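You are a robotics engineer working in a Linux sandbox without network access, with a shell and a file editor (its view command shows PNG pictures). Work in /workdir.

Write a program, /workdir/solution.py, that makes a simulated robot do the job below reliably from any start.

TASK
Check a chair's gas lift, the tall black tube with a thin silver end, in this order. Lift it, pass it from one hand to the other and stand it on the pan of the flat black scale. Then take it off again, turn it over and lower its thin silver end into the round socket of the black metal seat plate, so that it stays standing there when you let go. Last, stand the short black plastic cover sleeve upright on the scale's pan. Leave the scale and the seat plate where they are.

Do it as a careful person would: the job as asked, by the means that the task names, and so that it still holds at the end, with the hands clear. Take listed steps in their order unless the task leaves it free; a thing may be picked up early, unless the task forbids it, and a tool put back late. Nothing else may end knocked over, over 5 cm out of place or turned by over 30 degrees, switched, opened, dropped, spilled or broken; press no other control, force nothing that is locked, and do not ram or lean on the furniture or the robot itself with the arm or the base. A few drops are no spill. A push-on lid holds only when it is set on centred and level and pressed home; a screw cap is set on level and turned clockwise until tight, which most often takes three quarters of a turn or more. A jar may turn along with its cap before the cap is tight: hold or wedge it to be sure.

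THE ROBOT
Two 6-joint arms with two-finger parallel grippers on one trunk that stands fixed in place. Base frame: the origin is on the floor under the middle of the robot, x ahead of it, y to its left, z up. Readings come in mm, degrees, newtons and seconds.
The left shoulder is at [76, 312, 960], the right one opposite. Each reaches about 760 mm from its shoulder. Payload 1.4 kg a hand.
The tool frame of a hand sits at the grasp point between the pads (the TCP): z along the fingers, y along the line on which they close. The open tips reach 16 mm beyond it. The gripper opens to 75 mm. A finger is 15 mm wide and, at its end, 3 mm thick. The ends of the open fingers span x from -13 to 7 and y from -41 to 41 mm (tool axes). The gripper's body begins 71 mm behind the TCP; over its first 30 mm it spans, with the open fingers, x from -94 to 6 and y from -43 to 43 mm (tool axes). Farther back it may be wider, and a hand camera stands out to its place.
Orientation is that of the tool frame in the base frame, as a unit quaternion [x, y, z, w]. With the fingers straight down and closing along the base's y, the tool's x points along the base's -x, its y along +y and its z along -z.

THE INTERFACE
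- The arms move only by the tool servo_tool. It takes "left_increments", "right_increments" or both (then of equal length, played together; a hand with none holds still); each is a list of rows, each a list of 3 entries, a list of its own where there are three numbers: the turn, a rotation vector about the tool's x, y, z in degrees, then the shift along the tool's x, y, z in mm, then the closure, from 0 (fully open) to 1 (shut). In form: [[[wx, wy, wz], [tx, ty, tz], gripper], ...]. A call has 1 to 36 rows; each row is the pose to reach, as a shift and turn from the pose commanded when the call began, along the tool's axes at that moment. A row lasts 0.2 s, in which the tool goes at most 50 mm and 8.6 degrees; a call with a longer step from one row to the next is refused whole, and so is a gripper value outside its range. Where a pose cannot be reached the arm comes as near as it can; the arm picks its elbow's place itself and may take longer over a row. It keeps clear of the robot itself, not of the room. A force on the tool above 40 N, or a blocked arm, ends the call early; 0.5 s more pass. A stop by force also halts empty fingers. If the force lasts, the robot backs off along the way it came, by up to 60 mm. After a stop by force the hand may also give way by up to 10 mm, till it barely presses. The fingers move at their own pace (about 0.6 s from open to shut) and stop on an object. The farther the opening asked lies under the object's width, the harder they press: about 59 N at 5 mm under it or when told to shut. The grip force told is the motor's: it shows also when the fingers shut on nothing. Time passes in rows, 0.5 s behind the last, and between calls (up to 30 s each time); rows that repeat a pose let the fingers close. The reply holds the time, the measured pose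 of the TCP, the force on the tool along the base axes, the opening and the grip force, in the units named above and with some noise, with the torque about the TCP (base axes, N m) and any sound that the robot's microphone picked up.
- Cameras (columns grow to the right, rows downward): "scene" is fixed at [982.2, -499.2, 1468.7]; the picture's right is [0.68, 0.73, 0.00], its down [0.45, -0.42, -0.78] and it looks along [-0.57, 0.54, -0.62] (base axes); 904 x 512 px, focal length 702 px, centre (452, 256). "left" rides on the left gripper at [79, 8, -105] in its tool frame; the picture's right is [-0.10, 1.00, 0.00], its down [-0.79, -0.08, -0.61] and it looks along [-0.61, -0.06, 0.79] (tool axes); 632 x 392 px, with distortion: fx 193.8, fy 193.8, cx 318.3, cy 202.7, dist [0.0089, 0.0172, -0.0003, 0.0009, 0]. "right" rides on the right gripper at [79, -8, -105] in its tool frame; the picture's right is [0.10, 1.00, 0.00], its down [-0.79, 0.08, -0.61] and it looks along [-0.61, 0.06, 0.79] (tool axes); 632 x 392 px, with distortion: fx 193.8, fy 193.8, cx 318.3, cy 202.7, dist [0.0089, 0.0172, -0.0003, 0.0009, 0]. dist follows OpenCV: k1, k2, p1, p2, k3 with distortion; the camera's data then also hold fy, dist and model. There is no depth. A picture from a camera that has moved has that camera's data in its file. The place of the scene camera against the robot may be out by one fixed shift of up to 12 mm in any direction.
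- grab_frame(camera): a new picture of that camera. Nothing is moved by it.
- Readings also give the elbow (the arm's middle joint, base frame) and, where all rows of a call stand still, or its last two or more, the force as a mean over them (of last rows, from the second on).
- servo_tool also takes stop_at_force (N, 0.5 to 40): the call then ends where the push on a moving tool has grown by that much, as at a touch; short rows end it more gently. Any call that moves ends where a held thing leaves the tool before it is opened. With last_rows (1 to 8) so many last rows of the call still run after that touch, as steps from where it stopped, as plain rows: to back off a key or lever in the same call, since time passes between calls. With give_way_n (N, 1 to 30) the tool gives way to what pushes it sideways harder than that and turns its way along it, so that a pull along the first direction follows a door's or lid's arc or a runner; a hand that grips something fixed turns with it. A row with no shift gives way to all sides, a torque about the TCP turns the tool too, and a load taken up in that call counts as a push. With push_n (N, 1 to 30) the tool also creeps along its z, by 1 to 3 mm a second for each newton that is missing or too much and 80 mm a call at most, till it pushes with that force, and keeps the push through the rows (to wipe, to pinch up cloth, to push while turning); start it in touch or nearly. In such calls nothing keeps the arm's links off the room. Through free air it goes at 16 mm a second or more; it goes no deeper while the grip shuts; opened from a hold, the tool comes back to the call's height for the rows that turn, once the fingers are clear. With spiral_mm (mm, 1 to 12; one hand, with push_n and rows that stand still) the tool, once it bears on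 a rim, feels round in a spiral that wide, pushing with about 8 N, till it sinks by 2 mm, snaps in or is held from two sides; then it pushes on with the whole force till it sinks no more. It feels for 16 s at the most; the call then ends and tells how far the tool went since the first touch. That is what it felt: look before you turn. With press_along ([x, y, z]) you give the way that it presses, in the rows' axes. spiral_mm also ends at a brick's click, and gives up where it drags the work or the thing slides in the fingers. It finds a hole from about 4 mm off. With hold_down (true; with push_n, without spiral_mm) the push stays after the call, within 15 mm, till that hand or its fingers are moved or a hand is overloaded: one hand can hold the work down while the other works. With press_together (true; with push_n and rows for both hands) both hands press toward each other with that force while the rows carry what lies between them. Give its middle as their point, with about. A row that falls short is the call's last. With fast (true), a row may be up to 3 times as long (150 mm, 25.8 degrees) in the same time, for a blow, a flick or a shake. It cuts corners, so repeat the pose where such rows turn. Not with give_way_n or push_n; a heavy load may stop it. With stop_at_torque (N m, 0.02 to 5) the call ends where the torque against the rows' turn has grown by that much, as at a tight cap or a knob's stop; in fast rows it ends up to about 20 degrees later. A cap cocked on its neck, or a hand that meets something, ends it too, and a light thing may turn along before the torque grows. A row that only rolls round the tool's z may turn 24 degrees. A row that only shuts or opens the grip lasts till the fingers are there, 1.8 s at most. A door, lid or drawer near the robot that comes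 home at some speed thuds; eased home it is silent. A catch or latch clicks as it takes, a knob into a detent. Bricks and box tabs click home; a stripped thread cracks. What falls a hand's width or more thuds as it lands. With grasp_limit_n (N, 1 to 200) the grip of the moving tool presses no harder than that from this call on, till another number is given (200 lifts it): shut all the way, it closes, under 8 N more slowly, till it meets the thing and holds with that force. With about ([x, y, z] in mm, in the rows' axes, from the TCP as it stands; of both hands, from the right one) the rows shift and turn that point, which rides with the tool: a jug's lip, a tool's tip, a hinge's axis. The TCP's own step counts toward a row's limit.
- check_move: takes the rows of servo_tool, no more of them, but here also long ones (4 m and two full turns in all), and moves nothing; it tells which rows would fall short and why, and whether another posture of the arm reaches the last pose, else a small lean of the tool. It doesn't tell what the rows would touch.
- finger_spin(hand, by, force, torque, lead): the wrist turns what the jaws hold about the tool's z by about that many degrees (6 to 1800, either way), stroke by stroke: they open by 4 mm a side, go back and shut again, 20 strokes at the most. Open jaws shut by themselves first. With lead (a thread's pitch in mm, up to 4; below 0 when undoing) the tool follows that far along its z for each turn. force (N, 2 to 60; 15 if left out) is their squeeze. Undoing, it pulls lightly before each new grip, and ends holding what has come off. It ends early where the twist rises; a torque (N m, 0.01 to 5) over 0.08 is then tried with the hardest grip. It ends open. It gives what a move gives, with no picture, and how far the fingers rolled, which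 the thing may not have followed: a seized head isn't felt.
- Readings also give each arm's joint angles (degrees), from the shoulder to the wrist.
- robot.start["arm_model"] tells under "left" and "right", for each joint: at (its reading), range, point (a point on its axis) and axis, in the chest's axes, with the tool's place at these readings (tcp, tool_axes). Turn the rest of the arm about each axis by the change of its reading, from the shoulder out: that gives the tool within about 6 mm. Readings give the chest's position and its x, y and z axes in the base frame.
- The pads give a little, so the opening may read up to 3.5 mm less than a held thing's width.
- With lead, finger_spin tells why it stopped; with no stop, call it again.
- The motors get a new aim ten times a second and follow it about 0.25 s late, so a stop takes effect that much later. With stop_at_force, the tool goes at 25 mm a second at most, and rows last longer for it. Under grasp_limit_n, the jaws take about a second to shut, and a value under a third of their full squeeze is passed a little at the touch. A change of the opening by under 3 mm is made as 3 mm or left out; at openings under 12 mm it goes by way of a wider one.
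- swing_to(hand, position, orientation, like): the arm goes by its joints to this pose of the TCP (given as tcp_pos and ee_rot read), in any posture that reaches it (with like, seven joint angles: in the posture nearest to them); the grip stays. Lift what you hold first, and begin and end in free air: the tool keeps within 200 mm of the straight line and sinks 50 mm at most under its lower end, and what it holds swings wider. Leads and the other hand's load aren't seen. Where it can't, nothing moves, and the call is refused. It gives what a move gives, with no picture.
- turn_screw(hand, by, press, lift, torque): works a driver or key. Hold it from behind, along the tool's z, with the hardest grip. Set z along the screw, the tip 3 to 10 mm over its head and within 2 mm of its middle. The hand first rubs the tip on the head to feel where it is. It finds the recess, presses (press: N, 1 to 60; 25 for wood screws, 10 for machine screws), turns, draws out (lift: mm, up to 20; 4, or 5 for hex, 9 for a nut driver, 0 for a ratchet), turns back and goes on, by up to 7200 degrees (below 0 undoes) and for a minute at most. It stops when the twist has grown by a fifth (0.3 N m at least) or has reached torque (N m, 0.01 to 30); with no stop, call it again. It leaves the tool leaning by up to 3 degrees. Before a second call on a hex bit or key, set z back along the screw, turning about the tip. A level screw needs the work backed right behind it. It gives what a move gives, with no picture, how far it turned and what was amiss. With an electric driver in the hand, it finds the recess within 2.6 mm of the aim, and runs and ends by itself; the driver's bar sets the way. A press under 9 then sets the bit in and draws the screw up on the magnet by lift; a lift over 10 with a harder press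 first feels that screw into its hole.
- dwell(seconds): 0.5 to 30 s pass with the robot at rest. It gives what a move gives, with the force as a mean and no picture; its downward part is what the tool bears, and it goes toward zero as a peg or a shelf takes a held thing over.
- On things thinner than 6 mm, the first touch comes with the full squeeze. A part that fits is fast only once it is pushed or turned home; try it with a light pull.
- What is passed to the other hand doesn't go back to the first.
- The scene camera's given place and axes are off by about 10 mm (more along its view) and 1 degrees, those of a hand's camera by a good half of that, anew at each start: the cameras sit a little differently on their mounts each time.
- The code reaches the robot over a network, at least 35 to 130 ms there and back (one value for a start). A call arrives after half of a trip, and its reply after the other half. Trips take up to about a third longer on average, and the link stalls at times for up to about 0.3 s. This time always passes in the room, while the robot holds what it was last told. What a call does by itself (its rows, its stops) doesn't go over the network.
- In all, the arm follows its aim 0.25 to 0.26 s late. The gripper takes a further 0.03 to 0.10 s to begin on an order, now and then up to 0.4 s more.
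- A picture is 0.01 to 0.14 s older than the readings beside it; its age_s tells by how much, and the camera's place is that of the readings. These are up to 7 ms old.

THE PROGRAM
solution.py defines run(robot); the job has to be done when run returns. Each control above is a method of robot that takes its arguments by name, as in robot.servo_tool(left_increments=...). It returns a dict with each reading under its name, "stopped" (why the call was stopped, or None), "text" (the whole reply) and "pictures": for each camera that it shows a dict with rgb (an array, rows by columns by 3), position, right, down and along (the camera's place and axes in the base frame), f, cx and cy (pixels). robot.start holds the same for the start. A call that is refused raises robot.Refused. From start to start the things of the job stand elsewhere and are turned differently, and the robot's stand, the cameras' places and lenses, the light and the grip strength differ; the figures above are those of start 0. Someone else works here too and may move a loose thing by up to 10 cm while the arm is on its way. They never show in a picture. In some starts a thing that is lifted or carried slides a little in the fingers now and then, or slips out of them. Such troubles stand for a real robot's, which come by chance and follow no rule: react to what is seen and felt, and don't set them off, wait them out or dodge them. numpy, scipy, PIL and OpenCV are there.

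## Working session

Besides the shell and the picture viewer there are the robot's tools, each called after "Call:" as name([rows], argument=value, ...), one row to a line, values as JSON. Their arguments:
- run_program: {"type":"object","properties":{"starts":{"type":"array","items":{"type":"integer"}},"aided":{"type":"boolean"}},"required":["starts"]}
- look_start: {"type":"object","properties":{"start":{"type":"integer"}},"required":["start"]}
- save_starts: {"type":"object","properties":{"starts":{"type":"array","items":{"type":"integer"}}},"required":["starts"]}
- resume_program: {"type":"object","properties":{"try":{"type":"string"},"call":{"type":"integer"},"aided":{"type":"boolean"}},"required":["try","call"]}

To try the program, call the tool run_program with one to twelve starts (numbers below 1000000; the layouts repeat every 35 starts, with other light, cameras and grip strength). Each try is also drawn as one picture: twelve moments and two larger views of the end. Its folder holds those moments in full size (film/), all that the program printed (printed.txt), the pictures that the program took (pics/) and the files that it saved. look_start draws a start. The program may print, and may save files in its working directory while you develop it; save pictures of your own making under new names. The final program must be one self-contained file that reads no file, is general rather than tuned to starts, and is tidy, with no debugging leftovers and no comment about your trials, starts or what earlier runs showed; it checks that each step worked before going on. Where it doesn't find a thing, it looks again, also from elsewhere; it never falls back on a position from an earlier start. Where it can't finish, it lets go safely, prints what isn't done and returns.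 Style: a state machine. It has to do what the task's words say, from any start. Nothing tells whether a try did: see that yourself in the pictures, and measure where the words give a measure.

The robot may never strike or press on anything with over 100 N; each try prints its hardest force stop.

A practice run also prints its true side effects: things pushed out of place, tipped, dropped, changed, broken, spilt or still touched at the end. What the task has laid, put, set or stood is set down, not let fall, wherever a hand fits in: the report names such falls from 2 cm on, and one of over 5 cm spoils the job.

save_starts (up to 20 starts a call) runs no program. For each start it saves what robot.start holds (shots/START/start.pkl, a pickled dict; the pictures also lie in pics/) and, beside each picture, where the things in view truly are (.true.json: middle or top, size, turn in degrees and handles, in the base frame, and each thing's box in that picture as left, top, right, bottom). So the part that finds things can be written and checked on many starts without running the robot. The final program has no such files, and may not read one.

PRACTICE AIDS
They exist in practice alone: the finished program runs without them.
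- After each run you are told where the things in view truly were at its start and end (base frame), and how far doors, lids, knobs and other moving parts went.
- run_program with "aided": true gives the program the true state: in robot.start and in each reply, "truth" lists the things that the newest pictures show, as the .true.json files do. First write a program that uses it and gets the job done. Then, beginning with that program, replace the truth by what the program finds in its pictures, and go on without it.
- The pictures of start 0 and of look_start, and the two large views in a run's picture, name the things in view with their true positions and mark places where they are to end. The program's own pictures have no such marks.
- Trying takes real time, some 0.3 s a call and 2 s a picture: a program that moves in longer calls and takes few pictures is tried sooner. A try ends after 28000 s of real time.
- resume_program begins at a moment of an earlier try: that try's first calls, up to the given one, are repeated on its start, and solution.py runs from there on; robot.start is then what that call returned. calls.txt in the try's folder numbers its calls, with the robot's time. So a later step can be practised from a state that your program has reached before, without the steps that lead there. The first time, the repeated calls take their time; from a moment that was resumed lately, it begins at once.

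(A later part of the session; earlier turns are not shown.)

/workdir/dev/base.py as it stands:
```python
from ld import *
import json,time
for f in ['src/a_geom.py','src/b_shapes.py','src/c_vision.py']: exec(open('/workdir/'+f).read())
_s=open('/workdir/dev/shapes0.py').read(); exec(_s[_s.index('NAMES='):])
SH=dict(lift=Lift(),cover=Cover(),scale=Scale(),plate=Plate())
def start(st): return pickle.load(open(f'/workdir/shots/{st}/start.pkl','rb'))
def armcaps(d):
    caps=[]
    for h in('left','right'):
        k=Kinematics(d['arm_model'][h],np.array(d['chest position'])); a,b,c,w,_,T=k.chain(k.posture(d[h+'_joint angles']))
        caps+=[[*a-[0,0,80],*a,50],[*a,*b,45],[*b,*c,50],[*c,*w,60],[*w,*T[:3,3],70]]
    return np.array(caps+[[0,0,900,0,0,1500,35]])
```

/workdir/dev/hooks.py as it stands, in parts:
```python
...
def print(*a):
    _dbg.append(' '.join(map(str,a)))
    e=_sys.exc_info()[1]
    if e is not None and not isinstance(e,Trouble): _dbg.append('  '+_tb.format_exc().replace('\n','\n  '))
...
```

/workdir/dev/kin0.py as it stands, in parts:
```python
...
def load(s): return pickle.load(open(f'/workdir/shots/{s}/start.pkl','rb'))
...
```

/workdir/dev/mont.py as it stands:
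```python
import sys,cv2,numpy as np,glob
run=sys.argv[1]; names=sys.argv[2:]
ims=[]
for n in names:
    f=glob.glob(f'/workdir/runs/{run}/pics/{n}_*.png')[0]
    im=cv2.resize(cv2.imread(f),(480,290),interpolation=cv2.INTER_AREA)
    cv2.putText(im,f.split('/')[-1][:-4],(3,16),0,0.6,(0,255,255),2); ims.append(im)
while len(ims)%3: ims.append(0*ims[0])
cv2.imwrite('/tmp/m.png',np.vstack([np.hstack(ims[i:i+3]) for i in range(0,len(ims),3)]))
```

```bash
cd /workdir && python3 - <<'E'
import cv2, numpy as np, glob, json
def mont(run, names, out, w=452,h=280, cols=3):
    ims=[]
    for f in names:
        im=cv2.resize(cv2.imread(f),(w,h),interpolation=cv2.INTER_AREA); cv2.putText(im,f.split('/')[-1][:-4],(5,20),0,0.7,(0,255,255),2); ims.append(im)
    while len(ims)%cols: ims.append(ims[0]*0)
    cv2.imwrite(out,np.vstack([np.hstack(ims[i:i+cols]) for i in range(0,len(ims),cols)]))
d='runs/049_start285/pics/'
fs=sorted(glob.glob(d+'*_right.png'))
sel=[f for f in fs if int(f.split('/')[-1][:3]) in range(470,545)]
print([f.split('/')[-1][:3] for f in sel])
mont(0, sel[-9:], '/tmp/m.png')
d='runs/049_start274/pics/'
fs=sorted(glob.glob(d+'*_right.png'))
print([(f.split('/')[-1][:3], np.round(json.load(open(f[:-4]+'.json'))['position']).astype(int).tolist()) for f in fs])
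E
awk '$2>190 && $2<420' runs/049_start274/calls.txt | grep servo | tr '\n' ';'
```

```text
['472', '475', '479', '484', '489', '494', '499', '504', '509', '514', '517', '520', '523', '526', '529', '534', '539', '543']
[('000', [222, -150, 1095]), ('005', [222, -150, 1095]), ('009', [251, -266, 1140]), ('013', [247, -393, 1133]), ('043', [310, -145, 896]), ('047', [333, -127, 885]), ('051', [360, -107, 876]), ('060', [361, -105, 877]), ('066', [362, -105, 866]), ('069', [360, -106, 828]), ('074', [366, -104, 812]), ('079', [312, -144, 834]), ('082', [312, -144, 834]), ('085', [339, -125, 821]), ('088', [365, -106, 814]), ('093', [364, -106, 811]), ('099', [365, -103, 862]), ('104', [423, -550, 923]), ('107', [427, -547, 893]), ('113', [427, -547, 877]), ('117', [442, -530, 942]), ('122', [451, -503, 928]), ('125', [458, -495, 895]), ('128', [466, -487, 864]), ('138', [454, -510, 1013]), ('141', [454, -510, 1014]), ('144', [453, -512, 1016]), ('149', [321, -387, 994]), ('152', [320, -386, 938]), ('154', [320, -386, 938]), ('157', [333, -399, 905]), ('160', [360, -402, 880]), ('164', [357, -404, 876]), ('171', [323, -398, 936]), ('174', [320, -399, 926]), ('176', [320, -399, 926]), ('178', [319, -399, 926]), ('181', [348, -422, 882]), ('184', [352, -427, 845]), ('188', [338, -431, 841]), ('194', [289, -444, 867]), ('197', [332, -376, 934]), ('199', [332, -376, 935]), ('202', [346, -380, 924]), ('205', [366, -387, 902]), ('212', [337, -369, 964]), ('215', [337, -369, 964]), ('222', [130, -373, 1168]), ('225', [130, -373, 1168]), ('229', [455, -509, 975]), ('232', [451, -513, 930]), ('235', [460, -503, 896]), ('238', [466, -491, 863]), ('243', [468, -492, 913]), ('249', [314, -301, 960]), ('255', [309, -304, 916]), ('259', [310, -305, 901]), ('265', [308, -306, 878]), ('269',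 [251, -332, 902]), ('275', [471, -131, 831]), ('278', [475, -126, 784]), ('283', [417, -127, 826]), ('286', [552, -48, 806]), ('289', [547, -50, 755]), ('292', [582, -62, 743]), ('295', [609, -79, 733]), ('302', [550, -50, 752]), ('307', [493, -19, 777]), ('310', [493, -19, 777]), ('313', [493, -19, 777]), ('316', [243, -210, 939]), ('319', [245, -207, 896]), ('322', [276, -214, 878]), ('325', [307, -221, 871]), ('330', [311, -219, 924]), ('336', [309, -218, 978]), ('339', [309, -218, 978]), ('344', [617, -187, 948]), ('348', [624, -192, 926]), ('353', [623, -194, 889]), ('361', [522, -70, 954]), ('365', [318, -309, 959]), ('371', [319, -314, 913]), ('375', [319, -312, 912]), ('379', [319, -313, 912]), ('383', [319, -314, 914]), ('387', [319, -314, 896]), ('393', [318, -314, 874]), ('397', [261, -347, 894]), ('434', [132, -375, 1168])]
102 190.5 s servo_tool;103 192.9 s servo_tool;106 196.7 s servo_tool;109 200.3 s servo_tool;112 203.0 s servo_tool;113 205.4 s servo_tool;114 207.6 s servo_tool;115 209.6 s servo_tool;116 211.8 s servo_tool;117 215.6 s servo_tool;127 236.4 s servo_tool;128 240.3 s servo_tool;131 245.1 s servo_tool;136 250.0 s servo_tool;139 254.2 s servo_tool;142 258.7 s servo_tool;143 261.6 s servo_tool;146 264.9 s servo_tool;147 266.9 s servo_tool;148 269.1 s servo_tool;149 272.9 s servo_tool;153 276.7 s servo_tool;160 284.3 s servo_tool;163 289.3 s servo_tool;166 294.0 s servo_tool;167 297.0 s servo_tool;170 301.4 s servo_tool;171 303.3 s servo_tool;172 306.9 s servo_tool;176 317.5 s servo_tool;181 323.2 s servo_tool;184 327.6 s servo_tool;187 331.6 s servo_tool;188 333.6 s servo_tool;189 335.9 s servo_tool;190 339.7 s servo_tool;197 363.1 s servo_tool;198 364.1 s servo_tool;199 369.3 s servo_tool;206 397.3 s servo_tool;207 404.1 s servo_tool;210 407.7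 s servo_tool;213 411.6 s servo_tool;216 415.6 s servo_tool;219 418.4 s servo_tool;
```

View /tmp/m.png

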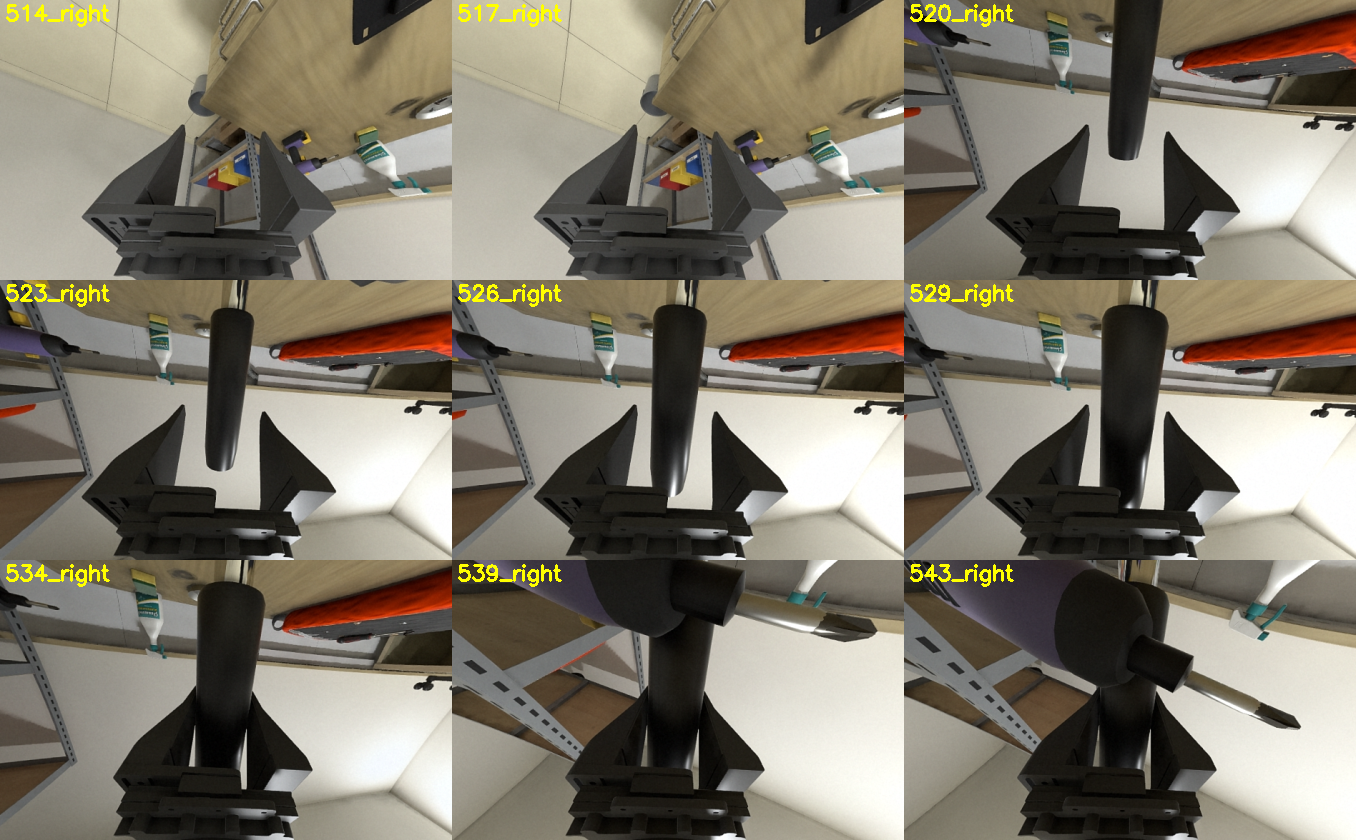

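```bash
cd /workdir && cat dev/replay.py; echo ------; cat dev/res.sh; echo ------; cat dev/mk.sh; echo -----; cat dev/hooks.py | head -120
```

```text
"""replay(run): runs the current sources against the logged replies; returns the job at the point of divergence/end"""
from base import *
import sys,os,traceback
class End(Exception): pass
class Replay:
    class Refused(Exception): pass
    def __init__(s,log,stop=None): s.all=log; s.start=log[0][2]; s.log=[log[0]]; s.stop=stop or len(log)
    def __getattr__(s,name):
        def g(**k):
            while name!='grab_frame' and len(s.log)<len(s.all) and s.all[len(s.log)][0]=='grab_frame': s.log.append(s.all[len(s.log)])
            i=len(s.log)
            if i>=min(len(s.all),s.stop): raise End(f'end at {i}')
            if s.all[i][0]!=name or (name=='grab_frame' and s.all[i][1]!=k): raise End(f'diverged at {i}: {name} vs {s.all[i][0]}')
            s.log.append(s.all[i]); return s.all[i][2]
        return g
def replay(run,stop=None,own=True,hooks=False):
    d=glob.glob(f'/workdir/runs/{run}*')[0]
    src=open(d+'/solution.py').read() if own else open('/workdir/solution.py').read()
    if not hooks: src=src[:src.index('# ---- development hooks')]
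    G={}; os.makedirs('/tmp/rp',exist_ok=True); os.chdir('/tmp/rp'); open('/tmp/rp/sol.py','w').write(src); exec(compile(src,'/tmp/rp/sol.py','exec'),G)
    r=Replay(load(run),stop); J=G['Job'](r); loc=[]
    try: J.run()
    except Exception as e:
        print('replay:',repr(e)); loc=[f.f_locals for f,_ in traceback.walk_tb(e.__traceback__)]
    return J,G,loc
------
# res.sh RUN N [extra.py]: dev build that answers the first N calls from a run's log
cd /workdir; echo "import pickle as _pk; _log=_pk.load(open('/workdir/runs/$1/log.pkl','rb')); _N=$2" > /tmp/head.py; sh dev/mk.sh /tmp/head.py dev/pre.py $3
------
cd /workdir; (cat src/[a-h]_*.py dev/rec.py; sed -n '/^def draw/,$p' dev/shapes0.py; cat dev/hooks.py "$@") > solution.py; python3 -m py_compile solution.py
-----


def angle_between(a, b):
    return float(np.degrees(np.arccos(np.clip(unit(a) @ unit(b), -1, 1))))



# ---- development hooks
import traceback as _tb, functools as _ft, sys as _sys
np.set_printoptions(suppress=True,linewidth=200,precision=1)
import builtins as _bi
_dbg=[]
def print(*a):
    _dbg.append(' '.join(map(str,a)))
    e=_sys.exc_info()[1]
    if e is not None and not isinstance(e,Trouble): _dbg.append('  '+_tb.format_exc().replace('\n','\n  '))
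def _f(v): return '['+' '.join(f'{x:.1f}' for x in np.ravel(v))+']'
_look=World.look
def _hook_look(W,*c):
    t0=_tm.process_time(); out=_look(W,*c); r=W.robot; n=len(r.log)-1
    tr={}
    for e in r.log[-len(c)-1:]:
        for t in e[2].get('truth',[]): tr[t['name']]=t
    s=f'  L{n} '+''.join(x[0] for x in W.views)+' '+' '.join(k.name[:2]+':'+'/'.join('-' if a is None else f'{a*100:.0f}' for a in [W.shown(b,v) for v in W.views.values()]) for k,b in W.things.items())
    held=any(a.load is not None for a in W.arms.values())
    for k,name,mid in((Lift,'gas lift',145),(Cover,'gas lift cover',31)):
        if k in W.things and (k is Lift)!=(Lift in W.things and Plate in W.things and W.in_socket() and (held or W.things[Lift].parent is None and _state[0] in('take_cover','stand_cover','inspect'))):
            b=W.things[k]; T=b.world(); p=apply(T,[0,0,mid]); s+=f' | {_f(p)} t{angle_between(T[:3,2],UP):.1f}'
            if name in tr: s+=f" err {_f(p-tr[name]['centre'])} {tr[name]['tilt']}"
            if b.parent: G=inverse(b.local()); s+=f' s{G[2,3]:.0f} dip{-np.degrees(np.arcsin(G[2,2])):.0f} dep{G[:2,3]@unit(G[:2,2]):.0f}'
            if k is Lift and T[2,2]<-.9 and Plate in W.things: s+=' tip '+_f(W.tip())
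    print(s+f' {_tm.process_time()-t0:.1f}s')
    cv2.imwrite(f'v{n:03d}.jpg',np.hstack([cv2.copyMakeBorder(draw(v,W.sightings,z=1),0,512-v.rgb.shape[0],0,0,0) for v in W.views.values()])[...,::-1])
    return out
World.look=_hook_look
def _wrap(cls,name,after=None,before=None):
    f=getattr(cls,name)
    @_ft.wraps(f)
    def g(s,*a,**k):
        if before: before(s,*a)
        out=f(s,*a,**k)
        if after: after(s,out,*a)
        return out
    setattr(cls,name,g)
def _pose_err(a,T): H=a.hand.world(); return _f(H[:3,3]-T[:3,3])+_f(rotvec(H[:3,:3]@T[:3,:3].T))
def _tip(a):
    if a.load is not None and isinstance(a.load.shape,Lift) and a.load.world()[2,2]<-.9: return ' tip '+_f(_job[0].world.tip())
    return ''
_wrap(Arm,'line',lambda a,o,T,*r:print(f'  {len(a.robot.log)-1} line',a.name[0],_pose_err(a,T)+_tip(a)))
_wrap(Arm,'insist',lambda a,o,c:print(f'  {len(a.robot.log)-1} insist',a.name[0],a.robot.log[-1][0],a.robot.log[-1][2].get('stopped'),_f(a.q-c)))
_wrap(Arm,'grip',lambda a,o,c:print(f'  {len(a.robot.log)-1} grip',a.name[0],c,a.gap))
_wrap(Arm,'follow',lambda a,o,p,mm=28,*r:mm>20 and print(f'  {len(a.robot.log)-1} go',a.name[0],len(p),np.round(p[-1]).astype(int).tolist(),_pose_err(a,a.pose_at(p[-1]))))
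_wrap(Hands,'hold_for',lambda s,o,a,*r:print('  hold',a.name,round(o[0],1),None if o[1] is None else _f(inverse(o[1])[:3,3])+f' dip {-np.degrees(np.arcsin(inverse(o[1])[2,2])):.0f}'))
_wrap(World,'find',lambda s,o,sh,*r:print('  find',sh.name,round(o[0],2),_f(o[1][:3,3])+_f(o[1][:3,2])))
_wrap(World,'reconsider',lambda s,o:o and print('  reconsidered'))
_wrap(World,'calibrate_mount',lambda s,o,a,v:print('  mount',a.name,round(o,2),_f(a.mount.root@a.mount.z)))
_state=['']; _job=[None]
def _enter(s,n):
    _state[0]=n; print('STATE',n,len(s.left.robot.log)-1,'t',max(e[2].get('t',0) for e in s.left.robot.log))
for _n in 'survey search chart take_lift pass_over weigh stand_aside lay_down insert fetch_cover unseat take_cover stand_cover inspect recover drag_lift lay_cover_down check_load give_up'.split():
    _wrap(Job,_n,before=lambda s,_n=_n:_enter(s,_n))
def run(robot):
    robot=Recorder(robot); job=None
    try:
        job=_job[0]=Job(robot); job.run()
    except Exception: print('EXC',_tb.format_exc().splitlines()[-1]); print('  '+_tb.format_exc().replace('\n','\n  '))
    finally:
        robot.save()
        if job:
            W=job.world; cv2.imwrite('bare.png',W.bare.T[::-1,::-1].astype(np.uint8)*255)
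            for a in job.arms: print(' ',a.name,'law',_f(a.law.T*10),'err',_f(a.error))
        open('dbg.txt','w').write('\n'.join(_dbg)+'\n')
        _bi.print('\n'.join(l[:110] for l in _dbg if not l.startswith((' ','STATE'))).replace('The gas lift is weighed and stands in the socket; the cover sleeve stands on the scale.','OK')[-600:])
```

```bash
cd /workdir && cat src/g_hands.py
```

```text
# ---------------------------------------------------------------- taking and putting

SPINS, LEANS = np.arange(-180, 180, 3.0), np.array([0, -6, 6, -12, 12.0])
STANDOFF, HOVER, OPEN = 70.0, 50.0, 75.0


def spins_for(T):
    """The turns about a thing's own axis from which a hand may come."""
    if upright(T):
        return SPINS
    down = T[:3, :3].T @ -UP
    return np.degrees(np.arctan2(down[1], down[0])) + np.r_[LEANS, -20, 20, -28, 28, -37, 37, -46, 46]


def way_out(T):
    """The stages in which an open hand draws back from poses T, or comes up to them."""
    return [(backed(T, mm), None) for mm in np.linspace(0, STANDOFF, 5)]


def opening_for(body, grip):
    """The fingers come wide open, except for a shallow grip on a lying thing, where the table is in their way."""
    if upright(body.world()) or inverse(grip)[0, 3] > -9.5:
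        return OPEN
    return min(2 * body.shape.radius_at(height_of(grip)) + 15, OPEN)


def laying_slope(arm):
    """By how much a load has to be tipped when it is laid down, for the hand's bulk to stay off the table."""
    shape, grip = arm.carried()
    bulk = moved_capsules(inverse(grip), arm.hand_capsules()[4:])
    ends = bulk[:, 3:6] - shape.BALANCE * UP
    rises = np.degrees(np.arctan2(-ends[:, :2] @ unit(grip[2, :2]) - bulk[:, 6], np.abs(ends[:, 2])))
    return -np.sign(ends[rises.argmin(), 2]) * max(5 - rises.min(), 0)


class Hands:
    """The skills that the job is made of."""

    PARKED = np.array([42, -15, 0, 85, 0, 0.0])

    def __init__(self, robot):
        self.robot = robot
        self.left, self.right = Arm(robot, "left"), Arm(robot, "right")
        self.left.other, self.right.other = self.right, self.left
        self.arms = (self.left, self.right)
        self.world = World(robot, {arm.name: arm for arm in self.arms})

    def mirrored(self, arm, q):
        """A posture of the left arm, for either."""
        return np.array(q, float) * ([1] * 6 if arm is self.left else [-1, 1, 1, 1, -1, -1])

    def go(self, arm, q):
        """Move to a posture by a clear way, more gently with a load; an idle arm makes room if need be."""
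        if np.abs(q - arm.q).max() < 1.5:
            return
        way = find_way(self.world, arm, q)
        if way is None and arm.other.load is None:
            aside = find_way(self.world, arm.other, self.mirrored(arm.other, self.PARKED))
            if aside is not None:
                arm.other.follow(aside)
                way = find_way(self.world, arm, q)
        if way is None:
            raise Trouble(f"the {arm.name} arm finds no clear way")
        arm.follow(way, *((32.0, 6.0) if arm.load is None else (24.0, 4.5)))
        if (np.array(gap_between(arm.hand.world(), arm.pose_at(q))) > (12, 3)).any():
            arm.insist(arm.aim)

    def park(self, arm):
        self.go(arm, self.mirrored(arm, self.PARKED))

    def draw_back(self, arm):
        """Take a hand, with what it holds, straight away from what it is close to."""
        here = arm.hand.world()
        moves = [raised(here, HOVER), raised(backed(here, HOVER / 2), HOVER / 2)]
        for T in [backed(here, STANDOFF), backed(here, HOVER)] * (arm.load is None) + moves:
            room = clearance(self.world, arm, np.array([arm.q, arm.posture_for(T)[0]]))
            if ease(arm, T, arm.carried()) > -3 and room[1] > min(room[0] - 3, 5):
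                return arm.line(T)

    # -- looking

    def look(self, *arms):
        """Look with the scene camera and those of some arms; things that have gone astray are trouble."""
        for arm in self.arms:
            if arm.load is not None and not arm.holds():
                raise Trouble(f"the {arm.load.shape.name} has left the fingers")
        moved = self.world.look(*(arm.name for arm in arms))
        if moved:
            raise Trouble(f"the {moved[0].name} has been moved")
        if self.world.swap_ends():
            raise Trouble("the gas lift points the other way")

    def sight(self, body, arm, *watchers):
        """Look, and look again with an open mind, until an arm's camera bears out where a thing is."""
        for doubt, share in ((0, 0.58), (2.5, 0.52), (4, 0.45)):
            if doubt:
                arm.loosen(doubt)
                self.world.loosen(body, 4 * doubt)
            self.look(arm, *watchers)
            blind = self.world.shown(body, self.world.views[arm.name]) is None
            if self.world.confirms(body, None if blind or body.parent is not None else arm.name, share):
                return
        if body.parent is None:
            self.world.forget(body)
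        raise Trouble(f"the {body.shape.name} isn't seen where it should be")

    def watch(self, arm, points, other_q):
        """Bring an arm's camera to where it sees points, out of the way of a posture of the other arm."""
        q = lookout(self.world, arm, points, other_q)
        if q is not None:
            self.go(arm, q)

    # -- taking

    def rate_hold(self, arm, places, shape, grip, cost):
        """Score taking a thing with a grip, and lifting it, were it at each of some places."""
        T, body = places @ inverse(grip), self.world.things[type(shape)]
        stages = way_out(T) + [(raised(T, HOVER), (shape, grip))]
        return rate(self.world, arm, stages, cost + strain(arm, T), gap=opening_for(body, grip), skip=body,
                    other_q=self.mirrored(arm.other, self.PARKED))

    def hold_for(self, arm, body, grips):
        """The best way for an arm to take a thing with one of some (grip, cost): score, grip, spin."""
        best, spins = (-np.inf, None, None), spins_for(body.world())
        for grip, cost in sorted(grips, key=lambda g: g[1]):
            if -cost > best[0]:
                score = self.rate_hold(arm, spun(body.world(), spins), body.shape, grip, cost)
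                best = max(best, (score.max(), grip, spins[score.argmax()]), key=lambda hold: hold[0])
        return best

    def close_on(self, arm, body, grip, spin):
        """Come up to a thing in steps, correcting by sight, and close the fingers on it."""
        def wish():
            return spun(body.world(), spin) @ inverse(grip)

        def goal(back):
            return arm.pose_at(arm.posture_for(backed(wish(), back))[0])

        def come_to(back, lead=0.0):
            T = goal(back)
            arm.line(shifted(T, lead), free=back > 0)
            miss = (arm.hand.world() - T)[:3, 3]
            if np.linalg.norm(miss) > 20:
                arm.sore_spots.append(arm.q)
                raise Trouble(f"the {arm.name} hand is held up")
            self.sight(body, arm, *watchers)
            if ease(arm, wish()) < -1:
                raise Trouble(f"the {body.shape.name} needs another grip")
            return miss

        watchers = [arm.other] * (body.parent is not None)
        if opening_for(body, grip) < OPEN:
            arm.grip(1 - opening_for(body, grip) / OPEN)
        above = raised(goal(STANDOFF), HOVER)
        if not watchers and gap_between(arm.hand.world(), above)[0] > 100 and ease(arm, above) > 2:
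            if clearance(self.world, arm, arm.posture_for(above)[0]) > 25:
                self.go(arm, arm.posture_for(above)[0])
                self.look(arm)
        self.go(arm, arm.posture_for(goal(STANDOFF))[0])
        self.sight(body, arm, *watchers)
        come_to(32.0)
        lead = np.zeros(3)
        for tolerance in (3.5, 4.5, 6.0, 9.0):
            lead = np.clip(lead - 0.6 * come_to(0.0, lead), -5, 5)
            if gap_between(arm.hand.world(), goal(0.0))[0] < tolerance:
                break
            arm.line(goal(28.0))
        else:
            arm.sore_spots.append(arm.q)
            raise Trouble(f"the {arm.name} hand doesn't come to rest at the {body.shape.name}")
        arm.grip(1.0, grasp_limit_n=body.shape.SQUEEZE)
        if not body.shape.fills(arm.gap, height_of(grip)):
            if body.parent is None and not arm.holds() and not self.world.confirms(body, arm.name, 0.7):
                self.world.forget(body)
            raise Trouble(f"the {arm.name} fingers didn't close on the {body.shape.name}")
        grip = inverse(arm.hand.world()) @ body.world()
        grip = turned(grip, align(grip[:3, 2], grip[:3, 2] * [1, 0, 1]), apply(grip, height_of(grip) * UP))
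        grip[1, 3] = 0
        body.parent, arm.load = arm.hand, body
        body.reset(grip, slide_of(grip, 2.0))

    def take(self, arm, body, grip, spin):
        self.park(arm.other)
        self.close_on(arm, body, grip, spin)
        play({arm: arm.shift_load(1.0)})
        arm.line(raised(arm.hand.world(), HOVER))
        self.sight(body, arm)

    # -- putting

    def place_for(self, arm, places, cost):
        """The best of some places for what an arm holds."""
        T, load = places @ inverse(arm.load.local()), arm.carried()
        stages = [(raised(T, HOVER), load), (T, load)] + way_out(T)[1:]
        score = rate(self.world, arm, stages, cost + strain(arm, T), gap=OPEN)
        if not np.isfinite(score).any():
            raise NoPlace(f"the {arm.name} arm has no place for the {arm.load.shape.name}")
        return places[score.argmax()]

    def put(self, arm, place):
        """Set what an arm holds down at a place, let go and draw back; gives the thing at rest."""
        body = arm.load
        self.go(arm, arm.posture_for(raised(place @ inverse(body.local()), HOVER))[0])
        self.sight(body, arm)
        arm.line(raised(place @ inverse(body.local()), 14))
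        self.look(arm)
        return self.set_down(arm, place)

    def set_down(self, arm, place):
        """The end of putting, from just over the place."""
        body = arm.load
        self.touch_down(arm, place)
        (level, (_, _, height)), reached = levelled(body.shape, place), levelled(body.shape, body.world())[1]
        if upright(place) and reached[2] > height + 10:
            raise Trouble(f"the {body.shape.name} bears on something too soon")
        arm.hand.measured(reached, height, 1.5)
        arm.after_looking()
        self.look(arm)
        T, point = levelled(body.shape, body.world())
        if gap_between(level, place)[1] < 1 and gap_between(T, body.world())[1] > 3:
            arm.line(T @ inverse(body.local()), 6.0, free=False)
        return self.let_go(arm, raised(T, (height if upright(T) else TABLE + body.shape.RADIUS) - point[2]), 5)

    def touch_down(self, arm, place, depths=(9, 18, 28, 40)):
        """Lower a load onto a place until something bears it, and leave its weight to that."""
        body = arm.load
        for depth in depths:
            T = raised(place @ inverse(body.local()), -depth)
            arm.line(T, 7.0, free=False)
            if arm.hand.world()[2, 3] > T[2, 3] + 5:
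                reached = shifted(place, levelled(body.shape, body.world())[1] - levelled(body.shape, place)[1])
                return play({arm: arm.shift_load(0.0, raised(reached @ inverse(body.local()), -1.5))})
        raise Trouble(f"nothing bears the {body.shape.name}")

    def let_go(self, arm, T, mm):
        """Open the fingers on a thing that rests within some mm of T, draw back and see that it stays."""
        shape, arm.load = arm.load.shape, None
        body = self.world.rest(shape, T, mm)
        arm.grip(0.0)
        arm.loosen(0.8)
        arm.line(backed(arm.hand.world(), STANDOFF))
        self.sight(body, arm)
        return body
```

```bash
cd /workdir && python3 dev/mont.py 049_start274 128 138 149 160 164 171 184 188 194 205 212 229
```

```text
(no output)
```

View /tmp/m.png

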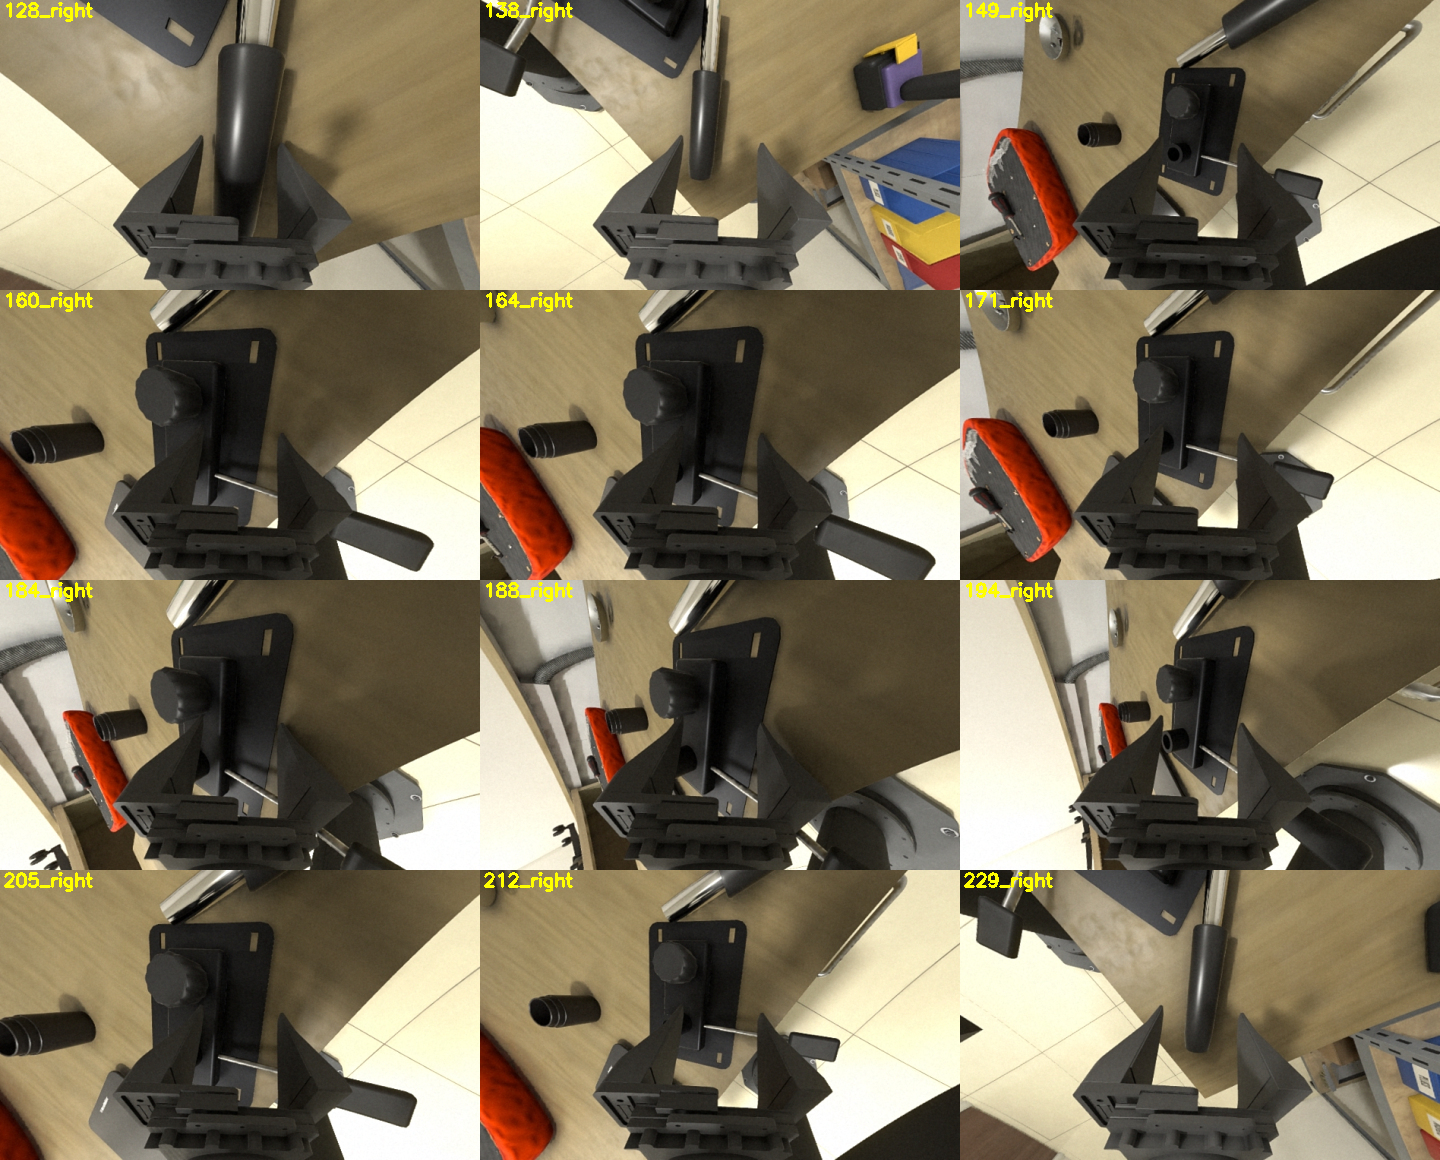

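```bash
cd /workdir && cat src/f_plan.py
```

```text
# ---------------------------------------------------------------- choosing postures and ways

CLUTTER_HEIGHT, ENOUGH = 110.0, 15.0


def box_distance(capsules, T, low, high):
    """Distances from capsules to a box given in the frame T."""
    a, b = apply(inverse(T), capsules[..., :3]), apply(inverse(T), capsules[..., 3:6])
    points = a[..., None, :] + np.linspace(0, 1, 6)[:, None] * (b - a)[..., None, :]
    outside = np.maximum(low - points, points - high)
    distance = np.linalg.norm(np.maximum(outside, 0), axis=-1) + np.minimum(outside.max(-1), 0)
    return distance.min(-1) - capsules[..., 6]


def rooms(world, arm, q, load=None, gap=None, skip=None, other_q=None):
    """For each capsule of an arm at postures: the room to what is flat, and to everything else."""
    moving = arm.capsules(q, gap, load)
    fixed = [POLE, arm.other.capsules(arm.other.q if other_q is None else other_q) + [0, 0, 0, 0, 0, 0, 6]]
    below = np.minimum(moving[..., 2], moving[..., 5]) - moving[..., 6] - TABLE
    for body in world.things.values():
        if body not in (arm.load, skip) and (load is None or body.shape is not load[0]):
            fixed.append(moved_capsules(body.world(), body.shape.capsules))
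            if body.shape.slab is not None:
                below = np.minimum(below, box_distance(moving, body.world(), -body.shape.slab, body.shape.slab))
    room = capsule_distance(moving, np.concatenate(fixed))
    room[..., 2:] = np.minimum(room[..., 2:], box_distance(moving[..., 2:, :], np.eye(4), Chest.LOW, Chest.HIGH))
    ahead, behind = moving[..., arm.CAMERA:, None, :], moving[..., None, arm.LINKS, :]
    fold = segment_distance(ahead[..., :3], ahead[..., 3:6], behind[..., :3], behind[..., 3:6]) - ahead[..., 6] - behind[..., 6]
    room[..., arm.CAMERA:] = np.minimum(room[..., arm.CAMERA:], fold.min(-1))
    return below, room


def clearance(world, arm, q):
    """The least room round an arm and its load at postures."""
    return np.minimum(*rooms(world, arm, q, arm.carried())).min(-1)


def headroom(world, arm, q):
    """How far an arm and its load stay from what may stand on the parts of the table that aren't known."""
    capsules = arm.capsules(q, load=arm.carried())[..., arm.LINKS.stop:, :]
    ends = capsules[..., :6].reshape(capsules.shape[:-1] + (2, 3))
    if Lift in world.things:
        room = np.maximum(ends[..., 2] - TABLE - CLUTTER_HEIGHT, world.elbow_room(ends, clutter_only=True))
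    else:
        room = ends[..., 2] - TABLE - Lift.LENGTH
    return (room.min(-1) - capsules[..., 6]).min(-1)


def find_way(world, arm, goal):
    """Postures that lead to the goal with room to spare, or None; less room is asked near both ends."""
    def room_at(q):
        return np.stack([clearance(world, arm, q), headroom(world, arm, q)], -1)

    def clear(a, b):
        q = between(a, b)
        away = np.abs(q[:, None] - ends).max(-1)
        need = (end_room - 3 + away[..., None] * [0.8, 1.5]).min(1)
        return (room_at(q) >= np.minimum(need, margins)).all()

    ends = np.array([arm.q, goal])
    end_room = room_at(ends)
    for margins in ((28, 10), (22, -np.inf), (12, -np.inf)):
        way = [goal] if clear(arm.q, goal) else detour(arm, goal, clear)
        if way:
            better = smoothed(world, arm, way) if len(way) > 1 or arm.load is not None else way
            return better if all(map(clear, [arm.q] + better, better)) else way
    return None


def smoothed(world, arm, way, sweeps=20):
    """Bend a way so that it is short, keeps well clear of things and carries a load low."""
    def toll(a, b):
        q = np.linspace(a, b, 7)[1::2]
        rates = 200 + 8 * np.maximum(60 - clearance(world, arm, q), 0) + 5 * np.maximum(30 - headroom(world, arm, q), 0)
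        rates += 60 * np.maximum(8 - ease_of(arm, q, arm.carried()), 0)
        if arm.load is not None:
            rates += along(arm.pose_at(q) @ arm.load.local(), [arm.load.shape.BALANCE])[..., 0, 2] - TABLE
        length = np.linalg.norm(b - a, axis=-1)
        return rates.mean(0) * length * (1 + length / 250)

    random = np.random.default_rng(1)
    knots = np.concatenate([[arm.q]] + [between(a, b, 22.0)[1:] for a, b in zip([arm.q] + way, way)])
    for width in np.linspace(7, 1.5, sweeps):
        for k in range(1, len(knots) - 1):
            pull = (knots[k - 1] + knots[k + 1]) / 2 - knots[k]
            tries = knots[k] + random.uniform(0, 1, (14, 1)) * pull + random.normal(size=(14, 6)) * width
            tries[0] = knots[k]
            knots[k] = tries[(toll(knots[k - 1] + 0 * tries, tries) + toll(tries, knots[k + 1])).argmin()]
    return list(knots[1:])


def detour(arm, goal, clear, turns=700):
    """Grow trees of postures from both ends until they meet, and cut the way's corners."""
    random, start = np.random.default_rng(1), arm.q
    trees = [[[start]], [[goal]]]
    for turn in range(turns):
        grown, facing = trees[turn % 2], trees[1 - turn % 2]
        aim = start + random.uniform() * (goal - start) + random.normal(size=6) * min(8 + turn / 10, 50)
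        aim = np.clip(aim, arm.kin.low + 8, arm.kin.high - 8)
        branch = min(grown, key=lambda b: np.abs(b[-1] - aim).sum())
        aim = branch[-1] + (aim - branch[-1]) * min(1, random.uniform(8, 30) / np.abs(aim - branch[-1]).max())
        if ease_of(arm, aim, arm.carried()) < 4 or not clear(branch[-1], aim):
            continue
        grown.append(branch + [aim])
        other = min(facing, key=lambda b: np.abs(b[-1] - aim).sum())
        if clear(aim, other[-1]):
            way = grown[-1] + other[::-1] if turn % 2 == 0 else other + grown[-1][::-1]
            kept = [0]
            while kept[-1] < len(way) - 1:
                last = kept[-1]
                kept.append(next(k for k in range(len(way) - 1, last, -1) if k == last + 1 or clear(way[last], way[k])))
            return [way[k] for k in kept[1:]]
    return None


def grip_of(height, dip, depth=0.0, flipped=False):
    """The pose in the tool frame of an upright round thing, taken with dipped fingers.

    The grasp point is at a height and a depth beyond the thing's axis; flipped gives the grip
    that has dipped fingers when the thing is upside down."""
    R = (HEAD_DOWN[:3, :3] if flipped else np.eye(3)) @ tool_axes(0.0, dip)
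    return inverse(pose(R, [depth, 0, height]))


def raised(T, mm):
    T = np.array(T)
    T[..., 2, 3] += mm
    return T


def backed(T, mm):
    return T @ pose(None, [0, 0, -mm])


def ease_of(arm, q, load=None):
    """The degrees left to a joint limit, a straight elbow or a wrist that lines up two joints."""
    slack = np.minimum(arm.kin.slack(q), arm.kin.slack(q + arm.sag(q, load)))
    return np.min([slack, 78 - np.abs(q[..., 4]), (arm.kin.bend(q + arm.error[:6]) - 9.5) / 2.5], axis=0)


def ease(arm, T, load=None):
    """How easy tool poses are; below zero they are out of reach."""
    q, short = arm.posture_for(T)
    return np.minimum(ease_of(arm, q, load) - short / 2, ENOUGH)


def rate(world, arm, stages, cost=0.0, most=1200, **situation):
    """Score ways of doing something; each stage is (tool poses, load), with one pose for each way.

    A way gets marks up to ENOUGH for its ease, its room over what is flat and its room elsewhere,
    and each has to be above zero. Its score is what the marks lack, plus its cost, below zero.
    The fingers, the camera and the load need less room, and the load may rest on what is flat."""
    marks = np.zeros((3, len(stages[0][0])))
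    marks[0] = np.min([ease(arm, T, load) for T, load in stages], axis=0)
    order = np.argsort(np.where(marks[0] > 0, cost - marks[0], np.inf))[:most]
    marks[1:, order] = ENOUGH
    for T, load in stages:
        below, room = rooms(world, arm, arm.posture_for(T[order])[0], load, **situation)
        below[:, np.r_[arm.FINGERS, arm.CAMERA - 1, arm.CAMERA]] *= 4
        below[:, arm.LOAD] += 100
        room[:, arm.FINGERS] *= 1.5
        room[:, arm.LOAD] *= 2
        marks[1:, order] = np.minimum(marks[1:, order], np.min([below, room], axis=-1) / 2)
    return np.where((marks > 0).all(0), (marks - ENOUGH).sum(0) - cost, -np.inf)


def strain(arm, T):
    """A cost that favours straight wrists and short moves, and shuns postures in which the arm was held up."""
    q = arm.posture_for(T)[0]
    sore = sum(np.exp(-(np.abs(q - spot).max(-1) / 15) ** 2) for spot in arm.sore_spots)
    return 0.03 * np.abs(q[..., 4]) + 0.01 * np.abs(q - arm.q).max(-1) + 6 * sore


def in_sight(eyes, points, blockers):
    """Which points are seen from each eye with a margin past capsules, which may differ from eye to eye."""
    blockers = blockers[..., None, :, :]
    gaps = segment_distance(eyes[..., None, None, :], points[:, None], blockers[..., :3], blockers[..., 3:6])
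    return (gaps > blockers[..., 6] + 8).all(-1)


def lookout(world, arm, points, other_q):
    """A posture from which an arm's camera sees points well, across the scene camera's line of sight and clear of it."""
    random, count, middle, scene = np.random.default_rng(1), 8000, points.mean(0), world.scene.world()[:3, 3]
    heading, dip = random.uniform(-180, 180, count), random.uniform(12, 70, count)
    sight, distance = tool_axes(heading, dip)[..., 2], random.uniform(200, 600, count)
    T = np.tile(np.eye(4), (count, 1, 1))
    T[:, :3, :3] = tool_axes(heading + random.uniform(-40, 40, count), dip + random.uniform(5, 40, count))
    eyes = middle - distance[:, None] * sight
    T[:, :3, 3] = eyes - T[:, :3, :3] @ arm.mount.local()[:3, 3]
    easy = ease(arm, T) > 8
    T, eyes, heading, distance = T[easy], eyes[easy], heading[easy], distance[easy]
    q = arm.posture_for(T)[0]
    own, other = arm.capsules(q), arm.other.capsules(other_q, load=arm.other.carried())
    below, room = rooms(world, arm, q, other_q=other_q)
    room = np.min([below - 20, room, capsule_distance(own, other) - 25], axis=(0, 2))
    local = np.einsum("nji,nkj->nki", (T @ arm.mount.local())[:, :3, :3], points - eyes[:, None])
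    framed = arm.sample_view.clear[arm.sample_view.index(arm.sample_view.pixels(local))] > 0
    blockers = np.r_[other[:arm.CAMERA], world.bulk(arm.other.load)]
    blockers = blockers[capsule_distance(blockers, np.c_[points, points, 0 * points[:, 0]]) > 0]
    score = (framed & in_sight(eyes, points, blockers)).mean(1) ** 2 / (distance + 150)
    score *= (room > 32) * (headroom(world, arm, q) > 12) * (0.1 + in_sight(scene, points, own).mean(1) ** 2)
    score *= 0.25 + np.abs(np.sin(np.radians(heading) - np.arctan2(*(middle - scene)[1::-1])))
    return q[(score * (1 - np.abs(q - arm.q).max(-1) / 900)).argmax()] if score.any() else None
```

```bash
cd /workdir && cat dev/rec.py dev/pre.py dev/base.py; echo ------; cat dev/evset2.py; echo -----; cat dev/evadopt.py; echo ----; head -50 dev/cases.py; nproc; free -g | head -2
```

```text
# ---- development recorder
import pickle as _pk, time as _tm
class Recorder:
    def __init__(s, robot):
        s._r = robot; s.start = robot.start; s.Refused = robot.Refused; s.log = [('start', {}, s._slim(robot.start), None)]; s.tag=None
    def _slim(s, out):
        o = {k: v for k, v in out.items() if k != 'pictures'}
        o['pictures'] = {}
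        for c, p in dict(out.get('pictures') or {}).items():
            o['pictures'][c] = dict(p)
        return o
    def __getattr__(s, name):
        f = getattr(s._r, name)
        def g(*a, **k):
            t=_tm.time(); out = f(*a, **k)
            o = s._slim(out); o['real']=_tm.time()-t
            s.log.append((name, k, o, s.tag))
            return out
        return g
    def save(s, name='log.pkl'):
        _pk.dump(s.log, open(name, 'wb'))

# ---- resume helper: answers the first _N calls from a log
class _Pre:
    def __init__(s,robot): s._r=robot; s.start=_log[0][2]; s.Refused=robot.Refused; s.i=0
    def __getattr__(s,name):
        def g(**k):
            s.i+=1
            if s.i<=_N: assert _log[s.i][0]==name; return _log[s.i][2]
            return getattr(s._r,name)(**k)
        return g
class _Done(BaseException): pass
_run=run
def run(robot):
    try: _run(_Pre(robot))
    except _Done: pass
from ld import *
import json,time
for f in ['src/a_geom.py','src/b_shapes.py','src/c_vision.py']: exec(open('/workdir/'+f).read())
_s=open('/workdir/dev/shapes0.py').read(); exec(_s[_s.index('NAMES='):])
SH=dict(lift=Lift(),cover=Cover(),scale=Scale(),plate=Plate())
def start(st): return pickle.load(open(f'/workdir/shots/{st}/start.pkl','rb'))
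def armcaps(d):
    caps=[]
    for h in('left','right'):
        k=Kinematics(d['arm_model'][h],np.array(d['chest position'])); a,b,c,w,_,T=k.chain(k.posture(d[h+'_joint angles']))
        caps+=[[*a-[0,0,80],*a,50],[*a,*b,45],[*b,*c,50],[*c,*w,60],[*w,*T[:3,3],70]]
    return np.array(caps+[[0,0,900,0,0,1500,35]])
------
from evset import *
for f in sorted(glob.glob('/tmp/set/*.pkl'))[int(sys.argv[1])::2]:
    if len(sys.argv)>2 and not any(a in f for a in sys.argv[2:]): continue
    c,tilt,Ws=worlds(f); o=[]; t=time.time(); guesses=[]; res='none'
    for k,W in enumerate(Ws):
        sh=lift_of(W); s=[]
        cov=W.things.get(M.Cover)
        if cov is not None and hasattr(W,'denials') and W.denials(cov,W.views.values()): W.forget(cov); s.append('(cover gone)')
        for n,v in W.views.items():
            fit,T=W.seek(sh,v); e=np.linalg.norm(M.apply(T,[0,0,145])-c)
            if fit>M.LIKELY: guesses.append((fit,T)); s.append(f"{n[0]}{fit*100:.0f}"+('+' if e<12 else f'~{e:.0f}' if e<110 else 'X'))
        o.append(' '.join(s) or '.')
        if guesses and (max(g[0] for g in guesses)>M.PLAIN or k==len(Ws)-1):
            W.adopt(sh,guesses); W.fit(); sw=W.swap_ends(); T=W.things[M.Lift].world()
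            res=f"err {np.linalg.norm(M.apply(T,[0,0,145])-c):.0f} tilt {np.degrees(np.arccos(T[2,2])):.0f}"+' swapped'*int(sw); break
    print(f[9:-4],c.round().astype(int),tilt,' | '.join(o),'=>',res,f'{time.time()-t:.0f}s',flush=True)
-----
from evset import *
from sol import *
def v0(self,shape,guesses): self.adopt(shape,guesses)
def make(mm,wide,tips,margin=.1,tries=2500,pen=0):
    def adopt(self,shape,guesses):
        best=max(fit for fit,_ in guesses)
        places=[T for fit,T in guesses if fit>best-margin]
        places+=[other_way_round(shape,T) for T in places if not upright(T)]
        places+=[perched(shape,T,s) for T in places if self.propped(shape,T) for s in tips]
        bodies=[Node(T,self.play_of(shape,T,m),shape=shape) for T in places for m in mm]
        for b in bodies:
            search(self.sightings_of(b),[b],*((WIDE_SEARCH,tries) if wide else ()))
            refine(self.with_ends(b),[b],(4,3,2))
        self.rest(shape,max(bodies,key=lambda b:merit(self.with_ends(b))+pen*self.plausibility(shape,b.world())).world(),4)
    return adopt
V=[v0,make((8,),0,()),make((16,),1,()),make((8,18),1,(),tries=6000),make((8,18),1,(-12,12),tries=6000),make((8,18),1,(-12,12),.2,tries=6000,pen=100)]
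for f in sorted(glob.glob('/tmp/set/*.pkl'))[int(sys.argv[1])::2]:
    G=pickle.load(open('/tmp/guess_'+f[9:],'rb')); t=time.time()
    for k,g in enumerate(G[:2]):
        g=[x for x in g if x[0]>LIKELY]
        if not g: continue
        o=[]
        for v in V:
            c,tilt,Ws=worlds(f); W=Ws[k]; sh=lift_of(W); cov=W.things.get(M.Cover)
            if cov is not None and W.denials(cov,W.views.values()): W.forget(cov)
            v(W,sh,g); W.fit(); W.swap_ends(); T=W.things[Lift].world()
            o.append(f"{np.linalg.norm(apply(T,[0,0,145])-c):4.0f}")
        print(f'{f[9:-4]:18s}',k,f'{max(x[0] for x in g):.2f}',*o,f'{time.time()-t:.0f}s',flush=True)
----
"""lists logged falls of the lift: run, index of the stop, groups of pictures while the lift stays put"""
import pickle,glob,os,numpy as np
out=[]
for d in sorted(glob.glob('/workdir/runs/0[2-9]*')):
    if not os.path.exists(d+'/log.pkl') or not os.path.exists(d+'/dbg.txt') or int(d.split('/')[-1][:3])<26: continue
    txt=open(d+'/dbg.txt').read()
    if 'INJECTED' not in txt and 'left the' not in txt: continue
    log=pickle.load(open(d+'/log.pkl','rb'))
    sts=[int(l.split()[2]) for l in txt.split('\n') if l.startswith('STATE search')]; done=[]
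    for k in sts:
        tr=[(i,t) for i in range(k,min(len(log),k+90)) for t in log[i][2].get('truth',[]) if t['name']=='gas lift']
        if not tr or not 30<tr[0][1]['tilt']<150: continue
        c=np.array(tr[0][1]['centre'])
        if any(np.linalg.norm(c-x)<25 for x in done) or c[2]<700: continue
        done.append(c); end=next((i for i,t in tr if np.linalg.norm(np.array(t['centre'])-c)>6),min(len(log),k+90))
        out.append((d.split('/')[-1],k,end,c,tr[0][1]['tilt'])); print(out[-1][0],k,end,c.round(),tr[0][1]['tilt'],flush=True)
pickle.dump(out,open('cases.pkl','wb'))
2
               total        used        free      shared  buff/cache   available
Mem:               3           0           3           0           0           3
```

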